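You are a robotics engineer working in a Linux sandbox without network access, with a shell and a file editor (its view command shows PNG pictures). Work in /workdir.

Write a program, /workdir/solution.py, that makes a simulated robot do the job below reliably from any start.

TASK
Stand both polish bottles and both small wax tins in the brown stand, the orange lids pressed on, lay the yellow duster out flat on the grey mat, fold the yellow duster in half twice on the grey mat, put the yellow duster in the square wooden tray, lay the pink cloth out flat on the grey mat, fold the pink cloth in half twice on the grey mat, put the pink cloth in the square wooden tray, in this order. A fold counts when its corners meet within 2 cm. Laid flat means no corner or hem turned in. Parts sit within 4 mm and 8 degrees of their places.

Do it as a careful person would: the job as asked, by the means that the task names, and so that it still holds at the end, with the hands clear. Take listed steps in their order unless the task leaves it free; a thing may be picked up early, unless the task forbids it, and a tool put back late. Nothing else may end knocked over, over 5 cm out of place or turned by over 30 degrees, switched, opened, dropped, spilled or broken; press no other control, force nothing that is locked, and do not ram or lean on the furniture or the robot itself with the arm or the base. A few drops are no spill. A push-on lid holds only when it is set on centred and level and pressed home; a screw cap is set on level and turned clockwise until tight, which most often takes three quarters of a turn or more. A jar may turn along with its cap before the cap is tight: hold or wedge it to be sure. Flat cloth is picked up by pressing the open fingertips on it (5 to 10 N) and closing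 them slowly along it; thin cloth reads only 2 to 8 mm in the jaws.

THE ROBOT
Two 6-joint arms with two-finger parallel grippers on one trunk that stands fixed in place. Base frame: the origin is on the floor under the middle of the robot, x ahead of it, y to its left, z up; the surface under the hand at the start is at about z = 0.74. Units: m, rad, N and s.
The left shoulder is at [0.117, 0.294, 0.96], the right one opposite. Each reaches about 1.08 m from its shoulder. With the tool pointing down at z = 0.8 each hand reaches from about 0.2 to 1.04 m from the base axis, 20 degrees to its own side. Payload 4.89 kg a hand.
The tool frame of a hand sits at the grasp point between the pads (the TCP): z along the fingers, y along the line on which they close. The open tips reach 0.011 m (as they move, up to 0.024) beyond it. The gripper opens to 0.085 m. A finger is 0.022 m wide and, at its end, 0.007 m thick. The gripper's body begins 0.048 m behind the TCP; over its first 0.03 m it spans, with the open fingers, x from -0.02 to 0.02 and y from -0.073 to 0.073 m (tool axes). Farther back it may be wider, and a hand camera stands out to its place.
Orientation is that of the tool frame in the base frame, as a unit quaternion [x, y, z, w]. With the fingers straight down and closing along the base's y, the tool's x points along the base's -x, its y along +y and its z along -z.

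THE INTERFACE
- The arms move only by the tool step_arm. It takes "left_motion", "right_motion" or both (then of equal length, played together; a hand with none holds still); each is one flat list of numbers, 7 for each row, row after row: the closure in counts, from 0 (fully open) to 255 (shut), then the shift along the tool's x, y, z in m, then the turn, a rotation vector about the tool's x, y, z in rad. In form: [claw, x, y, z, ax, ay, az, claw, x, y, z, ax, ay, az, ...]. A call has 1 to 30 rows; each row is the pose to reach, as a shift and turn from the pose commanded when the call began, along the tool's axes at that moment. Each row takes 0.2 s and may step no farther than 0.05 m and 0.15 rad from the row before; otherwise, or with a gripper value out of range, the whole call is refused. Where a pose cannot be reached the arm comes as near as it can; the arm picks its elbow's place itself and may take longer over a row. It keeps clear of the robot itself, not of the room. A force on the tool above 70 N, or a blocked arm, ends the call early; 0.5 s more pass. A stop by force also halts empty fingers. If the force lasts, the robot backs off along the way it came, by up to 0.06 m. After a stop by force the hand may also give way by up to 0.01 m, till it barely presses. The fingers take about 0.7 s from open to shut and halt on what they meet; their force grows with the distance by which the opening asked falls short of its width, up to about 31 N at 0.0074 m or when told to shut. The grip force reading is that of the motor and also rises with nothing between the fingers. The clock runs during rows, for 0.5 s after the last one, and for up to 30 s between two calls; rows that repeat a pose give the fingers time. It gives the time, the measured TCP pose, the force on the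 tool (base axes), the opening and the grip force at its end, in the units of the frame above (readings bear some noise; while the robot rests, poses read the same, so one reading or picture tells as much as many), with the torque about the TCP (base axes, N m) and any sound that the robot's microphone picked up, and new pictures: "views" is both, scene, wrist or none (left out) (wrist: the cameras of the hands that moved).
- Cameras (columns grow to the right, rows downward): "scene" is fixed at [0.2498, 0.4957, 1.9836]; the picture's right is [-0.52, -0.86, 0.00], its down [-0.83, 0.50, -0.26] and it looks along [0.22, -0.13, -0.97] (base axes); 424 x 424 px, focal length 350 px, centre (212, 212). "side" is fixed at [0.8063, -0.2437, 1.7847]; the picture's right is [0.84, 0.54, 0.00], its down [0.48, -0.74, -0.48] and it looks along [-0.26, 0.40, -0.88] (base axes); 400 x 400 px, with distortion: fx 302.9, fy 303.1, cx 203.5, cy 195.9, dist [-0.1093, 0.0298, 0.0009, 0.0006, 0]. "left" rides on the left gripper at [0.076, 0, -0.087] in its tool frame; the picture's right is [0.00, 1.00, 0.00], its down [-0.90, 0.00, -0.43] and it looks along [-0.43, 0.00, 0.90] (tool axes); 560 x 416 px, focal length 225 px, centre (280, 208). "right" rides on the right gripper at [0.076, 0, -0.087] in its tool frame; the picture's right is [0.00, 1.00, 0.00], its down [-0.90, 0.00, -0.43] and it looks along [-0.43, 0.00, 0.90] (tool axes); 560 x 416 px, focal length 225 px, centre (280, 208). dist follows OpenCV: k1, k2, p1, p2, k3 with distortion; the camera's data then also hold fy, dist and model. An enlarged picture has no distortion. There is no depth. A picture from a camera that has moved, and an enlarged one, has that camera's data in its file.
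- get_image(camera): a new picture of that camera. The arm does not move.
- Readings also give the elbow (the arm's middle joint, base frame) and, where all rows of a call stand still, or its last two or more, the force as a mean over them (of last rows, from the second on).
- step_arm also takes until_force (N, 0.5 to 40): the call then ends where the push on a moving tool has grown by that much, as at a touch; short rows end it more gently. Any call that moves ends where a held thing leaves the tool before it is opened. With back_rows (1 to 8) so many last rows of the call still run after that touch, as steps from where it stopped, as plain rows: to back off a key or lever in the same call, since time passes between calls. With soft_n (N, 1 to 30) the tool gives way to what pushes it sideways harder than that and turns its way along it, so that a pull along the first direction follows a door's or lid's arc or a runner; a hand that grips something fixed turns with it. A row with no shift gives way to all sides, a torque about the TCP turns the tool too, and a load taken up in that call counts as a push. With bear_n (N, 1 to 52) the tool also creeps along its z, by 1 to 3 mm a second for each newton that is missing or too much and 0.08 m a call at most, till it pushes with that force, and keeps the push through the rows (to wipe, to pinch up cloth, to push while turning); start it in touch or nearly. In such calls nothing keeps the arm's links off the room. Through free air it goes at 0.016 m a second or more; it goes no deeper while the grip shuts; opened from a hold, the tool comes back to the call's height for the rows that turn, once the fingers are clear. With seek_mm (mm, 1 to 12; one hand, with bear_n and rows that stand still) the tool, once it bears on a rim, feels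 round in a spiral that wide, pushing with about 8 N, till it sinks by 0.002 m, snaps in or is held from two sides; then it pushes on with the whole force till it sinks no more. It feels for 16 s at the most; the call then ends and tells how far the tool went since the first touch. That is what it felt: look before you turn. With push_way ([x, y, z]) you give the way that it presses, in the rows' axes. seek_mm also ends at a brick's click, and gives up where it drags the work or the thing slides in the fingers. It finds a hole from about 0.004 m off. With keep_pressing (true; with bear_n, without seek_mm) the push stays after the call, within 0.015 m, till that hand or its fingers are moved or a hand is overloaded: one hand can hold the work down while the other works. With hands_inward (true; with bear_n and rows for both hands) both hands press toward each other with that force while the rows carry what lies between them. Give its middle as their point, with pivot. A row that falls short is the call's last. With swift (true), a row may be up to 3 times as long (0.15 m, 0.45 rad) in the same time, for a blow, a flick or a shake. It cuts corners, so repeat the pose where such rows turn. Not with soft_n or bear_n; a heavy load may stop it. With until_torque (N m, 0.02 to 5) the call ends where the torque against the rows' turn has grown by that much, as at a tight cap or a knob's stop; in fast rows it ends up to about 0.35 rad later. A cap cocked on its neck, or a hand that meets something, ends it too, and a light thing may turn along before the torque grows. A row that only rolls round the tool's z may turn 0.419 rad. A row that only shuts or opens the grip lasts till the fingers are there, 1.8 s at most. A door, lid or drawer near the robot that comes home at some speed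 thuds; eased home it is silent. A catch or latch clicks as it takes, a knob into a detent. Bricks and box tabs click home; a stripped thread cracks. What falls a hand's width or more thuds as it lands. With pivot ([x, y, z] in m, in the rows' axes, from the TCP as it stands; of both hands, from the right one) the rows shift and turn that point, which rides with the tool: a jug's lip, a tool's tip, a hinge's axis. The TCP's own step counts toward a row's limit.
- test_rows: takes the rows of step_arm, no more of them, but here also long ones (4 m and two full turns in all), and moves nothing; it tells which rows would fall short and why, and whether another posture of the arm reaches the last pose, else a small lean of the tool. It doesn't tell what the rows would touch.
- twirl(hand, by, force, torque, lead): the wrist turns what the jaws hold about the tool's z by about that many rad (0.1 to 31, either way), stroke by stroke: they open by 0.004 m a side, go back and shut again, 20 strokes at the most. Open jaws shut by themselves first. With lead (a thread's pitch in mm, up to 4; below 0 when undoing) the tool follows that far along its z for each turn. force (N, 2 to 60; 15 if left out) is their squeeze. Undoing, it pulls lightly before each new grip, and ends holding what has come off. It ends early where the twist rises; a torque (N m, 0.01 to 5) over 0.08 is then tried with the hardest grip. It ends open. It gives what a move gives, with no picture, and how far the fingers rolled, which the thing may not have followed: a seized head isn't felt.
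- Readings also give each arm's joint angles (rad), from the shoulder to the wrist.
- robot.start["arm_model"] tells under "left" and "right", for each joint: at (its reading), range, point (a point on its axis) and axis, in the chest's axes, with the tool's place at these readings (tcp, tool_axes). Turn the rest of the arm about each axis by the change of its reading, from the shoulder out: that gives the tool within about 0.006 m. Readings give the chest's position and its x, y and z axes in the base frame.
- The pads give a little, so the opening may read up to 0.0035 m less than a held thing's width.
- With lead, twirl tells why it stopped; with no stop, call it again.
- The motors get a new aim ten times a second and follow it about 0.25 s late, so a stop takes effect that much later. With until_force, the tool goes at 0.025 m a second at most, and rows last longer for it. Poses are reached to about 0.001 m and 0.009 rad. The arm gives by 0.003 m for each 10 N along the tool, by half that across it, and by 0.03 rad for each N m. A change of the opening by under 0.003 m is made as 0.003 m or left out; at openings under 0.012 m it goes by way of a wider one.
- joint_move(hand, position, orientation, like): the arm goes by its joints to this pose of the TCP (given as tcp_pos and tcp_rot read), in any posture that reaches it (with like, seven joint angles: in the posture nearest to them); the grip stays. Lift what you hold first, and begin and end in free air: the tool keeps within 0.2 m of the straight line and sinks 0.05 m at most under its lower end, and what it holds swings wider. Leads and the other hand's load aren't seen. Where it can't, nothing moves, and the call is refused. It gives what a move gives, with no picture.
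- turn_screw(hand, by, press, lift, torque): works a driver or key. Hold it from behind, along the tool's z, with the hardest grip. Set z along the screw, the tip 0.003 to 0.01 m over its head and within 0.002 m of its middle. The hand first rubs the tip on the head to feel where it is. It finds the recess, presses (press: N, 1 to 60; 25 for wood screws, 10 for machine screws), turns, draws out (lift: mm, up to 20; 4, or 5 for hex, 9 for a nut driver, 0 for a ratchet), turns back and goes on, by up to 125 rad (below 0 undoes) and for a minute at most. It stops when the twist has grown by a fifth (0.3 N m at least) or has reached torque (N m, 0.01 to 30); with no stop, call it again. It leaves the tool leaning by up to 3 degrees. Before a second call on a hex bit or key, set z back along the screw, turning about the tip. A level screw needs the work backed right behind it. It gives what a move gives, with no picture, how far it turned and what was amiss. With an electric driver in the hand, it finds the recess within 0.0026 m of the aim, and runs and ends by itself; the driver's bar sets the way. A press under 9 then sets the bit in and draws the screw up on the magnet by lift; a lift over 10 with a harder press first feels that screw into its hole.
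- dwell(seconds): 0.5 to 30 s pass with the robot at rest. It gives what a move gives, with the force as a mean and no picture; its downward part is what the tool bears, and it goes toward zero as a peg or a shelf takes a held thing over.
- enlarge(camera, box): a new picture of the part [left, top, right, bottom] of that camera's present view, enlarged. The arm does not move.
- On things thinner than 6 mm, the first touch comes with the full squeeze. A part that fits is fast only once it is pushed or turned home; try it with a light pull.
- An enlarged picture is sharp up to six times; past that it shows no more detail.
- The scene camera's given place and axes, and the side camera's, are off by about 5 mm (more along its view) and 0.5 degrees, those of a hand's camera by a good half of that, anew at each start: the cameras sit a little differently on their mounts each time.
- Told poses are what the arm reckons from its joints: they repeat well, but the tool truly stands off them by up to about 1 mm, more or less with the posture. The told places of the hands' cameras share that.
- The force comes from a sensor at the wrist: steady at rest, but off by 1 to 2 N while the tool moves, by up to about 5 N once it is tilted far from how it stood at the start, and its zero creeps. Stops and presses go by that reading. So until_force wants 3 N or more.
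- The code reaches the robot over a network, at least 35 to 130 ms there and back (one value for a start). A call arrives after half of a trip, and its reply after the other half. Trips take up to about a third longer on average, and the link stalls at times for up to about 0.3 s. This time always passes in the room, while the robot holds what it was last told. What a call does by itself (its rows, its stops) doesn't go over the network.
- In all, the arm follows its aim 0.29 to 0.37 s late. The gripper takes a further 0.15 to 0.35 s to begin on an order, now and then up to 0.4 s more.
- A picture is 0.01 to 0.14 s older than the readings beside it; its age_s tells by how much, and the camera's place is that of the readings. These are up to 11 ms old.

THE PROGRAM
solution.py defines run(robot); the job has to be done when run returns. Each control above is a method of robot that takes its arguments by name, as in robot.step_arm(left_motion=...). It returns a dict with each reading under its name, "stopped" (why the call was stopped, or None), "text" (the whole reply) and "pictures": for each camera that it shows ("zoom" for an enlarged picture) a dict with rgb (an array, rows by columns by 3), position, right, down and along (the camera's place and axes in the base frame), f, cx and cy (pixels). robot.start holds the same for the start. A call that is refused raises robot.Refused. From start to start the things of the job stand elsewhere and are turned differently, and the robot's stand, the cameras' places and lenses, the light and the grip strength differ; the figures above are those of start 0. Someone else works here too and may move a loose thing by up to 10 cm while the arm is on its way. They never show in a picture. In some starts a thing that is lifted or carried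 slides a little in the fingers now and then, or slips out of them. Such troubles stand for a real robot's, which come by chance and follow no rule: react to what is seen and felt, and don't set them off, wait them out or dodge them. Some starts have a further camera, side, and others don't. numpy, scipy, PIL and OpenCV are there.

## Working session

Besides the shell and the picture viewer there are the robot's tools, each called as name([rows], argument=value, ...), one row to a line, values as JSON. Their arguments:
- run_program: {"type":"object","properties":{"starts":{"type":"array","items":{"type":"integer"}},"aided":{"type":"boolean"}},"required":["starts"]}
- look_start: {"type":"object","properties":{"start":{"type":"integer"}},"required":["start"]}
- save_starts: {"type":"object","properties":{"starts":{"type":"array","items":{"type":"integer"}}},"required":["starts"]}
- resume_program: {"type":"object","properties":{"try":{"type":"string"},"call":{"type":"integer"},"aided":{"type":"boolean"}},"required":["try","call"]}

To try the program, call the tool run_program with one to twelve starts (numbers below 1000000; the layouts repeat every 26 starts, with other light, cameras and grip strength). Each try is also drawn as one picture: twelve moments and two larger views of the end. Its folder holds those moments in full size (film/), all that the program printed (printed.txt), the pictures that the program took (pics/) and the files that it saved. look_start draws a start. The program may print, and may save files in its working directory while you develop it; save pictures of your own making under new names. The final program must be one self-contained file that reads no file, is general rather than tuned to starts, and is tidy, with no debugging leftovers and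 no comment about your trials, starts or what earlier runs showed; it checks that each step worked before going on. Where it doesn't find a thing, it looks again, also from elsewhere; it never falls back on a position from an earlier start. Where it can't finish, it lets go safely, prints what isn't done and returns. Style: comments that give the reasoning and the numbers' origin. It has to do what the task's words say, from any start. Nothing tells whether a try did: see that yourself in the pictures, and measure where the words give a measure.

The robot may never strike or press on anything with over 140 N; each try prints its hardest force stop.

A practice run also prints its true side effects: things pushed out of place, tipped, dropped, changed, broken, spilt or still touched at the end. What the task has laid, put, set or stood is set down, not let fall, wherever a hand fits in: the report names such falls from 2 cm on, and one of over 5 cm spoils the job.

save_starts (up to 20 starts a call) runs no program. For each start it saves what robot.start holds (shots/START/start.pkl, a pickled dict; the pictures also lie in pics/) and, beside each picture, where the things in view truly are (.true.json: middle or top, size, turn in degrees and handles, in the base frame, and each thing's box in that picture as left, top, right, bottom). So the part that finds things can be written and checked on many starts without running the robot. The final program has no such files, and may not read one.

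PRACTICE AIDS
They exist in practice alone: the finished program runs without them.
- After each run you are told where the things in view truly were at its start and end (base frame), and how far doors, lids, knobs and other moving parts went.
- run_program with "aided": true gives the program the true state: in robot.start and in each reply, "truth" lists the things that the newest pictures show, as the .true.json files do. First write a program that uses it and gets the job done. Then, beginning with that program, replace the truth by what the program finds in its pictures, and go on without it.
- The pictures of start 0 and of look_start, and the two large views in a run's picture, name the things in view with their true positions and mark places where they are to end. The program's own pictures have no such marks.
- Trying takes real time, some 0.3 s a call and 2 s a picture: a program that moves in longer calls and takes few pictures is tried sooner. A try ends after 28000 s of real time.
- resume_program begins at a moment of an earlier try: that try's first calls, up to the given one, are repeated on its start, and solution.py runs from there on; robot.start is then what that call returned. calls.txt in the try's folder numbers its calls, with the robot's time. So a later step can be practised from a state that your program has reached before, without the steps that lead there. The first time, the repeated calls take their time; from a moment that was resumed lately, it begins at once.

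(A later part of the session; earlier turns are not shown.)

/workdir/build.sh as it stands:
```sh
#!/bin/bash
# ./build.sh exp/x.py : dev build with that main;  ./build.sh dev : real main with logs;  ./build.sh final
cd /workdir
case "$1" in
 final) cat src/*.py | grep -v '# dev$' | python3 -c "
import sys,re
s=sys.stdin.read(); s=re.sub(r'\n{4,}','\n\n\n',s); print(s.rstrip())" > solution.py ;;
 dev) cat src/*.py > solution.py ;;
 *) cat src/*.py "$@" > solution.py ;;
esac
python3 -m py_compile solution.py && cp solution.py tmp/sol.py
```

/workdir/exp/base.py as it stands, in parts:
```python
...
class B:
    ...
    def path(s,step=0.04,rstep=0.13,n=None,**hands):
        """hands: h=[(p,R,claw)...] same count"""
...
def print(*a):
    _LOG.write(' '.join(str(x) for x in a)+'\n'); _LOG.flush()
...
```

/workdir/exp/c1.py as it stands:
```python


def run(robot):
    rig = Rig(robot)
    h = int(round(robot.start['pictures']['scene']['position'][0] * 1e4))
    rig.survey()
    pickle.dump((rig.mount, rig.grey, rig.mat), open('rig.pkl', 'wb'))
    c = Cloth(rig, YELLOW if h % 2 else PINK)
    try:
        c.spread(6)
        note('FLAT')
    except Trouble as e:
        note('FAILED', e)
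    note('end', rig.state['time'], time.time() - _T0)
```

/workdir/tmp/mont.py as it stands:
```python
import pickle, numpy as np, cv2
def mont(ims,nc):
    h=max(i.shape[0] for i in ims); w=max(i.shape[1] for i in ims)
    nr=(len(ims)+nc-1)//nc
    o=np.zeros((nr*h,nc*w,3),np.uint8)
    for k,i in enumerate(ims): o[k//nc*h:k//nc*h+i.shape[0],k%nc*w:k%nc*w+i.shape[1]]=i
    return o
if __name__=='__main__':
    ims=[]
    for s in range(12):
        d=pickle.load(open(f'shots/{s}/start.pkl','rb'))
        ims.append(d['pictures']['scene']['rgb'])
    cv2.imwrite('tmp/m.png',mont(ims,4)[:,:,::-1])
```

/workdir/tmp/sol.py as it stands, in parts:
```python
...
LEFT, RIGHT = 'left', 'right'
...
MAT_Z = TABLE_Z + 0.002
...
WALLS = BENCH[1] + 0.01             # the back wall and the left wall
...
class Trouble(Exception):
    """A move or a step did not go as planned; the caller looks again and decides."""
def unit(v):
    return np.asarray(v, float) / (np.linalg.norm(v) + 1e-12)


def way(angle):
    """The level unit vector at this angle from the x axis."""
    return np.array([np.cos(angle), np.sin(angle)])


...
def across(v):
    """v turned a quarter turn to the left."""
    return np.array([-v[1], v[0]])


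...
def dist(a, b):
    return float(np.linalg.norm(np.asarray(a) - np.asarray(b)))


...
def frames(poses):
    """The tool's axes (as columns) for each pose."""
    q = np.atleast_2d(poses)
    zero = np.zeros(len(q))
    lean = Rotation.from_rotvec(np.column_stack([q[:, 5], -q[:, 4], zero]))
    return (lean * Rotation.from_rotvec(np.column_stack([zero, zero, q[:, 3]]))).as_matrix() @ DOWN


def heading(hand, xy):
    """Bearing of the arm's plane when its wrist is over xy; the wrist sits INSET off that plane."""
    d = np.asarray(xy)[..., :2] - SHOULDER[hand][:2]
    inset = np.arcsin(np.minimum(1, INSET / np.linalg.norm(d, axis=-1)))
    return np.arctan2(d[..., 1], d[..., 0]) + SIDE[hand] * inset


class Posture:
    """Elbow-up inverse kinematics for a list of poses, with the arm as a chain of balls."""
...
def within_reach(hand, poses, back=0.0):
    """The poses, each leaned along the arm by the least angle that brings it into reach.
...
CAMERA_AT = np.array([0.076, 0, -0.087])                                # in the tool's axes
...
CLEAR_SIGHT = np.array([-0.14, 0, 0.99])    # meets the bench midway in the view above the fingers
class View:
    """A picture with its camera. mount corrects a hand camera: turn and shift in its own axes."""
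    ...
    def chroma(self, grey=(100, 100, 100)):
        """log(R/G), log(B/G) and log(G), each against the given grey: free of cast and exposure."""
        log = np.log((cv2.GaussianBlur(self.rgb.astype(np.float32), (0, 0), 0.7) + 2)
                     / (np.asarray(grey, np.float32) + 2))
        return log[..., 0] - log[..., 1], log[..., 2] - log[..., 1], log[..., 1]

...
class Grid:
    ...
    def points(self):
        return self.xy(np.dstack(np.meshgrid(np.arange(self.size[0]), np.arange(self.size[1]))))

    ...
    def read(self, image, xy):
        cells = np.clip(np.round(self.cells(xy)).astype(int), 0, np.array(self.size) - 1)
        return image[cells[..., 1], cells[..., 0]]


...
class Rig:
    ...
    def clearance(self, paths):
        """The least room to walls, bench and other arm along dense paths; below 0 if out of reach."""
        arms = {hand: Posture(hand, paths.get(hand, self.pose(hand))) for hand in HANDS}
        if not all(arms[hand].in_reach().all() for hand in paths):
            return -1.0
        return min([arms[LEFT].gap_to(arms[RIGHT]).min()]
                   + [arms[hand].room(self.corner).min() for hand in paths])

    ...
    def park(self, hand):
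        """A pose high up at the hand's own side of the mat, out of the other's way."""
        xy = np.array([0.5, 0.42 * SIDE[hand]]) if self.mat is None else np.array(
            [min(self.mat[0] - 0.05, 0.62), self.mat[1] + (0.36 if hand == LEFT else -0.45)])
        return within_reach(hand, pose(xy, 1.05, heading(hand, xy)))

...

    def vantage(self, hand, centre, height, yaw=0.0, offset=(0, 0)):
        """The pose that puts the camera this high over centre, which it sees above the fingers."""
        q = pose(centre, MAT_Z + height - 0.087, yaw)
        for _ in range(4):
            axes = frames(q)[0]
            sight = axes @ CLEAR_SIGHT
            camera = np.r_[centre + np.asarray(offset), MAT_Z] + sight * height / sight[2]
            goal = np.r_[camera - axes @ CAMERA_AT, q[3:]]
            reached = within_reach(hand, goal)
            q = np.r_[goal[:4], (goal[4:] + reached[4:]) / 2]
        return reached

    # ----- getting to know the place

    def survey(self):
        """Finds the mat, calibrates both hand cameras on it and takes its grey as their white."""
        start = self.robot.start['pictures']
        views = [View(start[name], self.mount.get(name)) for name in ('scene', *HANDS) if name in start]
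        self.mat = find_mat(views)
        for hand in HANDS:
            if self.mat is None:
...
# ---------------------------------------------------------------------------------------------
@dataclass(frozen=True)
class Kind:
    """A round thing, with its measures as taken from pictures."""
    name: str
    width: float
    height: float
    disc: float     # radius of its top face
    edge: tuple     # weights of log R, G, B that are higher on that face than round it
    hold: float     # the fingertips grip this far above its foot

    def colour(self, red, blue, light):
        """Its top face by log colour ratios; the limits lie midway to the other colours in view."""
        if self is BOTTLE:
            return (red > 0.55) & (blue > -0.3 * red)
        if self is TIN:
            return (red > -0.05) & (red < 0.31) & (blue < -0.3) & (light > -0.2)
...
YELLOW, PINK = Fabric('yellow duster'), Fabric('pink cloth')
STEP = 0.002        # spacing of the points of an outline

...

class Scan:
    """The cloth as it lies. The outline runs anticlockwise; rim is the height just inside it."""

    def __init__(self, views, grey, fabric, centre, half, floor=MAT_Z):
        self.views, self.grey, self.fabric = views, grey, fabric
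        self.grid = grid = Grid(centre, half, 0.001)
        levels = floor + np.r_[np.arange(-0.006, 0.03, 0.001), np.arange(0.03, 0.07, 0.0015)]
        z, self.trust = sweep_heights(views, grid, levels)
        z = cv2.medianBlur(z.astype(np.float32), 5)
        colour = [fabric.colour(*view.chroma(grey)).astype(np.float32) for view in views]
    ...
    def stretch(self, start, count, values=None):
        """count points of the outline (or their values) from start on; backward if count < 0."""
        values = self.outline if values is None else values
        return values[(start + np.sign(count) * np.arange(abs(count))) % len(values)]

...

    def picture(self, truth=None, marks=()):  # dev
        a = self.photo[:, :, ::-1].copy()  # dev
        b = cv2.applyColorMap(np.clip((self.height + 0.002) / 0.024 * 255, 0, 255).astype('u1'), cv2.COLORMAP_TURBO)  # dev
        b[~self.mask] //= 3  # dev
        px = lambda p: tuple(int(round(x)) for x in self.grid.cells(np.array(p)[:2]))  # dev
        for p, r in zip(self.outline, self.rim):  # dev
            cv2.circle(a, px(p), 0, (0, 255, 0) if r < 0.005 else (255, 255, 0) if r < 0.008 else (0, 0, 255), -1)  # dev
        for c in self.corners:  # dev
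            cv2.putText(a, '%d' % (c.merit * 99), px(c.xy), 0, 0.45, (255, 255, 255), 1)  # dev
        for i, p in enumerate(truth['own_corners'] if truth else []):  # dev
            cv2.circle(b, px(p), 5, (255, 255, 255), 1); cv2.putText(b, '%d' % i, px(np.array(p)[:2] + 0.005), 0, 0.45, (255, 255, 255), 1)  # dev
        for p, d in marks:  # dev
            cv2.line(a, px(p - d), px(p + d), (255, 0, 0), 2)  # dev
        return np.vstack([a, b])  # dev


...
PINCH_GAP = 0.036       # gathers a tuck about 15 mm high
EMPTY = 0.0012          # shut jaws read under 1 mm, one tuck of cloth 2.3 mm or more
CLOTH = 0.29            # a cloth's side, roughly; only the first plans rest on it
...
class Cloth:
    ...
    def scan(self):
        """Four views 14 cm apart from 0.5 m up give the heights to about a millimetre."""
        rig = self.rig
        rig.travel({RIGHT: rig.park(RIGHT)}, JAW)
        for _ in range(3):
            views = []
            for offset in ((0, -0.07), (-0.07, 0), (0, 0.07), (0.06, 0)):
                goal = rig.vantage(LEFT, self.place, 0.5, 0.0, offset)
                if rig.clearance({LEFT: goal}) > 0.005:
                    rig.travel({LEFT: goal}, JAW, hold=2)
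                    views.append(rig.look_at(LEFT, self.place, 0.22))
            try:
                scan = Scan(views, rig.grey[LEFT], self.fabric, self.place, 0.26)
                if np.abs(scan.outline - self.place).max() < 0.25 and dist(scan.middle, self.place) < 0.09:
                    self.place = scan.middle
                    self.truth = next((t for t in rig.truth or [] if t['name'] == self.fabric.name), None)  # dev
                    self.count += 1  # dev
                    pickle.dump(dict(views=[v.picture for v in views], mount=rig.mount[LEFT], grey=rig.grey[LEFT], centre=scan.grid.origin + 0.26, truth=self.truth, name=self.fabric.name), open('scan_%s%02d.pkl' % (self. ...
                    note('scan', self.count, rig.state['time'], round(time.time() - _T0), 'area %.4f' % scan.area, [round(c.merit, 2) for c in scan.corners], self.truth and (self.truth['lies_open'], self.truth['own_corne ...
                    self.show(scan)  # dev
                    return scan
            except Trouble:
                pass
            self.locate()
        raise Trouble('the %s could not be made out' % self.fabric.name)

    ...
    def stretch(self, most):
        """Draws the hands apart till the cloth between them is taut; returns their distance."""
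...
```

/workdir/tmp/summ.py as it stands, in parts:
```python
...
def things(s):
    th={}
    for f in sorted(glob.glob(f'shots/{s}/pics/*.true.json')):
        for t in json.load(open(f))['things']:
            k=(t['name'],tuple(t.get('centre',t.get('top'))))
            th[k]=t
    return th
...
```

View /workdir/tmp/m.png

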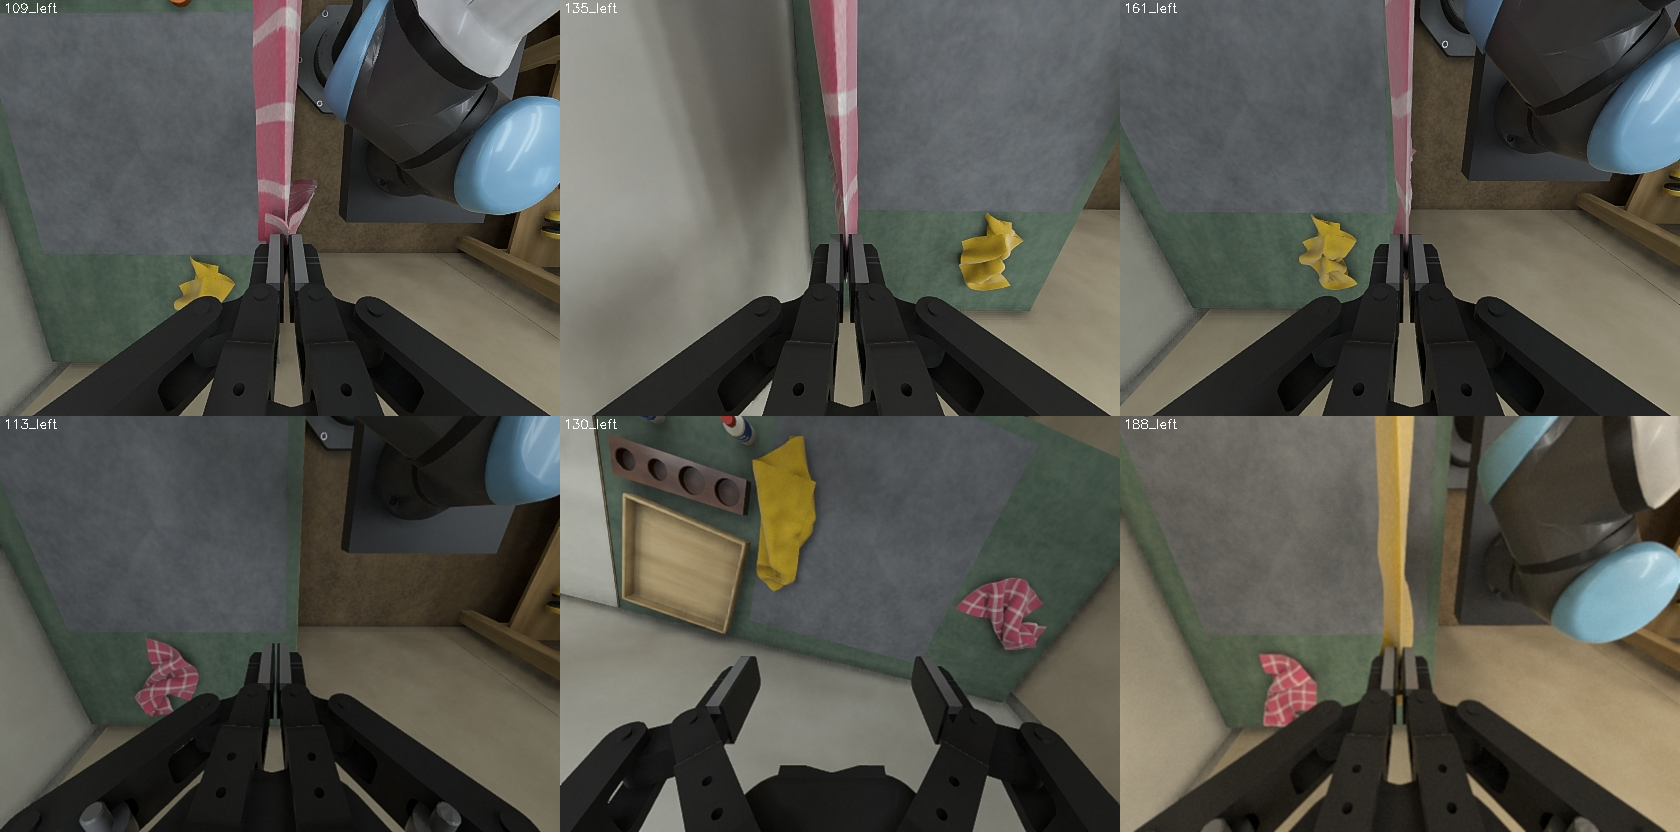

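```bash
cd /workdir && cat > tmp/t7.py <<'EOF'
import sys,pickle,time; sys.path.insert(0,'tmp')
from sol import *
from mont import mont
out=[]
for f in ['013_start0/scan_p04','013_start1/scan_p05','013_start6/scan_p06','013_start0/scan_p01']:
    d=pickle.load(open(f'runs/{f}.pkl','rb'))
    v=View(d['views'][0],d['mount']); r,b,l=v.chroma(d['grey'])
    print(v.rgb.shape, v.lens[0,0], d['grey'])
    def cm(x,lo,hi): return cv2.applyColorMap(np.clip((x-lo)/(hi-lo)*255,0,255).astype('u1'),cv2.COLORMAP_TURBO)
    out+= [cv2.resize(x,(400,400)) for x in (v.rgb[:,:,::-1],cm(r,-0.1,0.3),cm(b,-0.2,0.2),cm(l,-0.5,1.0))]
cv2.imwrite('tmp/m.png',mont(out,4))
EOF
python3 tmp/t7.py
```

```text
(416, 560, 3) 422.1 [86. 90. 92.]
(416, 560, 3) 420.2 [102. 100.  96.]
(416, 560, 3) 422.1 [99. 99. 98.]
(416, 560, 3) 418.3 [86. 90. 92.]
```

View /workdir/tmp/m.png

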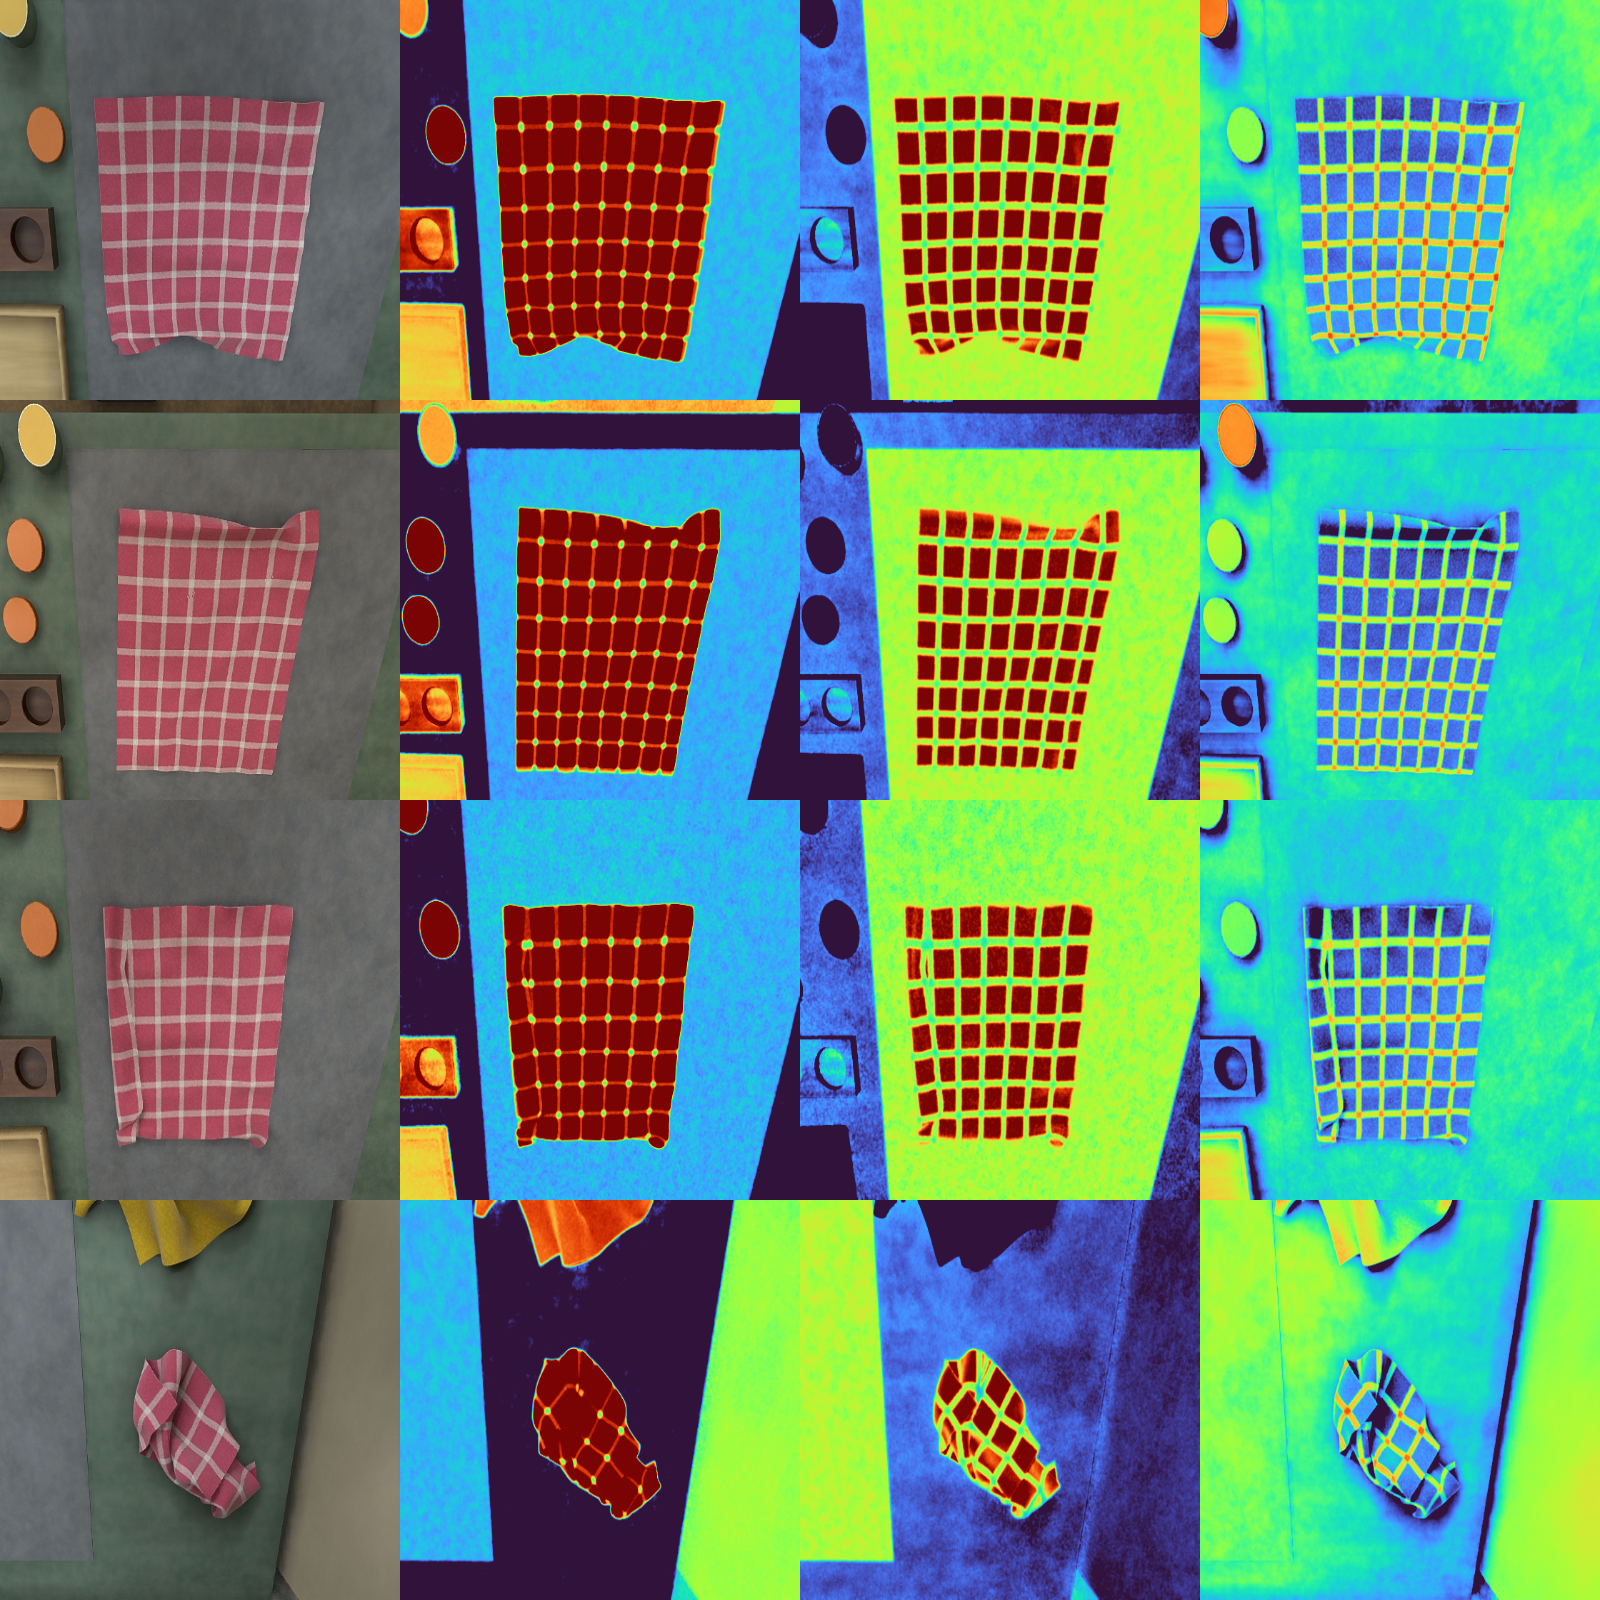

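```bash
cd /workdir
python3 - <<'EOF'
s=open('src/50_scan.py').read()
old=s[s.index("@dataclass(frozen=True)\nclass Fabric"):s.index("STEP = 0.002")]
new='''@dataclass(frozen=True)
class Fabric:
    name: str
    side: float     # of the square, as measured in pictures of it lying flat

    def colour(self, red, blue, light):
        """By log colour ratios against the mat. Where the pink one's stripes cross it is nearly
        neutral, but twice as bright as the mat."""
        if self is YELLOW:
            return (blue < -0.55) & (red > 0.03) & (red < -0.45 * blue)
        return (red > np.where(light > 0.45, 0.035, 0.11)) & (blue > -0.085)


YELLOW, PINK = Fabric('yellow duster', 0.293), Fabric('pink cloth', 0.311)
'''
s=s.replace(old,new)
s=s.replace('''    def picture(self, truth=None''','''    def hems(self):
        """The outline cut into four, anticlockwise, at its farthest points along the diagonals."""
        tilt = np.radians(cv2.minAreaRect(np.float32(self.outline * 1000))[2])
        ends = [int(np.argmax(self.outline @ way(tilt + (k + 0.5) * np.pi / 2))) for k in range(4)]
        return [Hem(self, a, b) for a, b in zip(ends, np.roll(ends, -1))]

    def picture(self, truth=None''')
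s=s.replace('''class Scan:
''','''class Hem:
    """One of the four sides of a cloth that lies more or less open, or of a folded one."""

    def __init__(self, scan, first, last):
        count = max((last - first) % len(scan.outline), 12)
        self.points = scan.stretch(first, count + 1)
        self.ends = self.points[[0, -1]]
        self.length = dist(*self.ends)
        self.along = unit(self.ends[1] - self.ends[0])
        self.inward = across(self.along)
        self.middle = self.points[np.argmin(np.abs((self.points - self.ends.mean(axis=0)) @ self.along))]
        self.bow = np.abs((self.points - self.ends[0]) @ self.inward).max()
        self.rim = scan.stretch(first, count + 1, scan.rim)
        self.merits = [max((c.merit for c in scan.corners if dist(c.xy, end) < 0.012), default=0) for end in self.ends]


class Scan:
''')
open('src/50_scan.py','w').write(s)

s=open('src/30_rig.py').read()
old=s[s.index("    def vantage("):s.index("    # ----- getting to know")]
new='''    def vantage(self, hand, centre, height, yaw=0.0, offset=(0, 0)):
        """The pose that puts the camera this high over centre, which it sees above the fingers.
        Near a wall the hand keeps off and looks on from the side."""
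        q = pose(centre, MAT_Z + height - 0.087, yaw)
        for _ in range(4):
            axes = frames(q)[0]
            sight = axes @ CLEAR_SIGHT
            camera = np.r_[centre + np.asarray(offset), MAT_Z] + sight * height / sight[2]
            goal = np.r_[camera - axes @ CAMERA_AT, q[3:]]
            reached = within_reach(hand, goal)
            q = np.r_[goal[:4], (goal[4:] + reached[4:]) / 2]
        for _ in range(4):
            arm = Posture(hand, reached)
            room = (self.corner - arm.centres[0, :, :2] - arm.radii[:, None]).min(axis=0)
            reached[:2] -= np.clip(0.02 - room, 0, 0.1)
        return within_reach(hand, reached)

'''
s=s.replace(old,new)
open('src/30_rig.py','w').write(s)

s=open('src/60_cloth.py').read()
s=s.replace("EMPTY = 0.0012          # shut jaws read under 1 mm, one tuck of cloth 2.3 mm or more","EMPTY = 0.0014          # shut jaws read up to 1.2 mm, a single layer 1.6 mm, a tuck 2.3 mm or more")
s=s.replace('''            views = []
            for offset in ((0, -0.07), (-0.07, 0), (0, 0.07), (0.06, 0)):
                goal = rig.vantage(LEFT, self.place, 0.5, 0.0, offset)
''','''            views = []
            aside = min(0, rig.corner[1] - 0.3 - self.place[1])     # room for the arm by the wall
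            for dx, dy in ((0, -0.07), (-0.07, 0), (0, 0.07), (0.06, 0)):
                goal = rig.vantage(LEFT, self.place, 0.5, 0.0, (dx, dy + aside))
''')
s=s.replace('''            try:
                scan = Scan(views, rig.grey[LEFT], self.fabric, self.place, 0.26)
''','''            try:
                if len(views) < 2:
                    raise Trouble('no two views are to be had')
                scan = Scan(views, rig.grey[LEFT], self.fabric, self.place, 0.26)
''')
open('src/60_cloth.py','w').write(s)
EOF
cat > tmp/t8.py <<'EOF'
import sys,pickle,time,glob; sys.path.insert(0,'tmp')
from sol import *
from mont import mont
from summ import things
class FR(Rig):
    def __init__(s,mat): s.mat=mat; s.corner=mat+WALLS
    def pose(s,h): return s.park(h)
for s in range(26):
    th=things(s); mat=np.array([k[1] for k in th if k[0]=='grey mat'][0][:2]); r=FR(mat)
    out=[]
    for nm in ('yellow duster','pink cloth'):
        p=np.array([k[1] for k in th if k[0]==nm][0][:2]); aside=min(0,r.corner[1]-0.3-p[1])
        out.append([round(r.clearance({LEFT:r.vantage(LEFT,p,0.5,0,(dx,dy+aside))}),3) for dx,dy in ((0, -0.07), (-0.07, 0), (0, 0.07), (0.06, 0))])
    c=mat+[-0.03,0.42]
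    print(s,mat,np.array(out).ravel(),round(r.clearance({LEFT:r.vantage(LEFT,c,0.55,heading(LEFT,c))}),3), round(r.clearance({LEFT:r.park(LEFT)}),3))
EOF
./build.sh exp/c1.py && python3 tmp/t8.py
```

```text
0 [0.605 0.405] [0.158 0.158 0.158 0.158 0.114 0.158 0.114 0.068] 0.103 0.154
1 [0.755 0.205] [0.158 0.158 0.103 0.144 0.158 0.132 0.07  0.135] 0.035 0.093
2 [0.555 0.505] [0.158 0.158 0.158 0.158 0.158 0.158 0.152 0.112] 0.101 0.158
3 [0.605 0.355] [0.158 0.158 0.158 0.158 0.118 0.158 0.107 0.058] 0.093 0.143
4 [0.855 0.005] [0.13  0.095 0.036 0.095 0.126 0.096 0.05  0.099] 0.02 0.044
5 [0.655 0.405] [0.158 0.158 0.158 0.158 0.158 0.158 0.121 0.137] 0.092 0.143
6 [0.705 0.405] [0.158 0.158 0.141 0.158 0.151 0.158 0.137 0.149] 0.083 0.14
7 [0.655 0.005] [0.11  0.097 0.044 0.096 0.131 0.095 0.036 0.08 ] 0.02 0.044
8 [0.655 0.455] [0.158 0.158 0.158 0.158 0.158 0.158 0.127 0.137] 0.101 0.153
9 [0.655 0.405] [0.158 0.158 0.158 0.158 0.158 0.158 0.117 0.12 ] 0.092 0.143
10 [0.555 0.455] [0.158 0.158 0.158 0.158 0.158 0.158 0.144 0.117] 0.102 0.158
11 [0.555 0.405] [0.158 0.158 0.158 0.158 0.143 0.158 0.128 0.083] 0.103 0.158
12 [0.555 0.405] [0.158 0.158 0.158 0.158 0.104 0.158 0.104 0.044] 0.103 0.158
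13 [0.855 0.005] [0.127 0.095 0.037 0.095 0.127 0.096 0.049 0.099] 0.02 0.044
14 [0.605 0.355] [0.158 0.158 0.158 0.158 0.158 0.158 0.123 0.158] 0.093 0.143
15 [0.855 0.005] [0.129 0.095 0.037 0.095 0.128 0.096 0.048 0.098] 0.02 0.044
16 [0.555 0.455] [0.158 0.158 0.158 0.158 0.12  0.158 0.12  0.06 ] 0.102 0.158
17 [0.555 0.405] [0.158 0.158 0.158 0.158 0.154 0.158 0.13  0.094] 0.103 0.158
18 [0.705 0.355] [0.158 0.158 0.136 0.158 0.158 0.158 0.102 0.147] 0.073 0.13
19 [0.505 0.355] [0.158 0.158 0.158 0.158 0.126 0.158 0.124 0.066] 0.103 0.158
20 [0.605 0.455] [0.158 0.158 0.158 0.158 0.119 0.158 0.127 0.081] 0.104 0.158
21 [0.555 0.405] [0.158 0.158 0.158 0.158 0.158 0.158 0.135 0.12 ] 0.103 0.158
22 [0.655 0.455] [0.158 0.158 0.158 0.158 0.126 0.158 0.152 0.122] 0.101 0.153
23 [0.705 0.055] [0.158 0.11  0.055 0.105 0.153 0.103 0.044 0.104] 0.02 0.055
24 [0.555 0.455] [0.158 0.158 0.158 0.158 0.141 0.158 0.137 0.081] 0.102 0.158
25 [0.555 0.505] [0.158 0.158 0.158 0.158 0.158 0.158 0.152 0.114] 0.101 0.158
```

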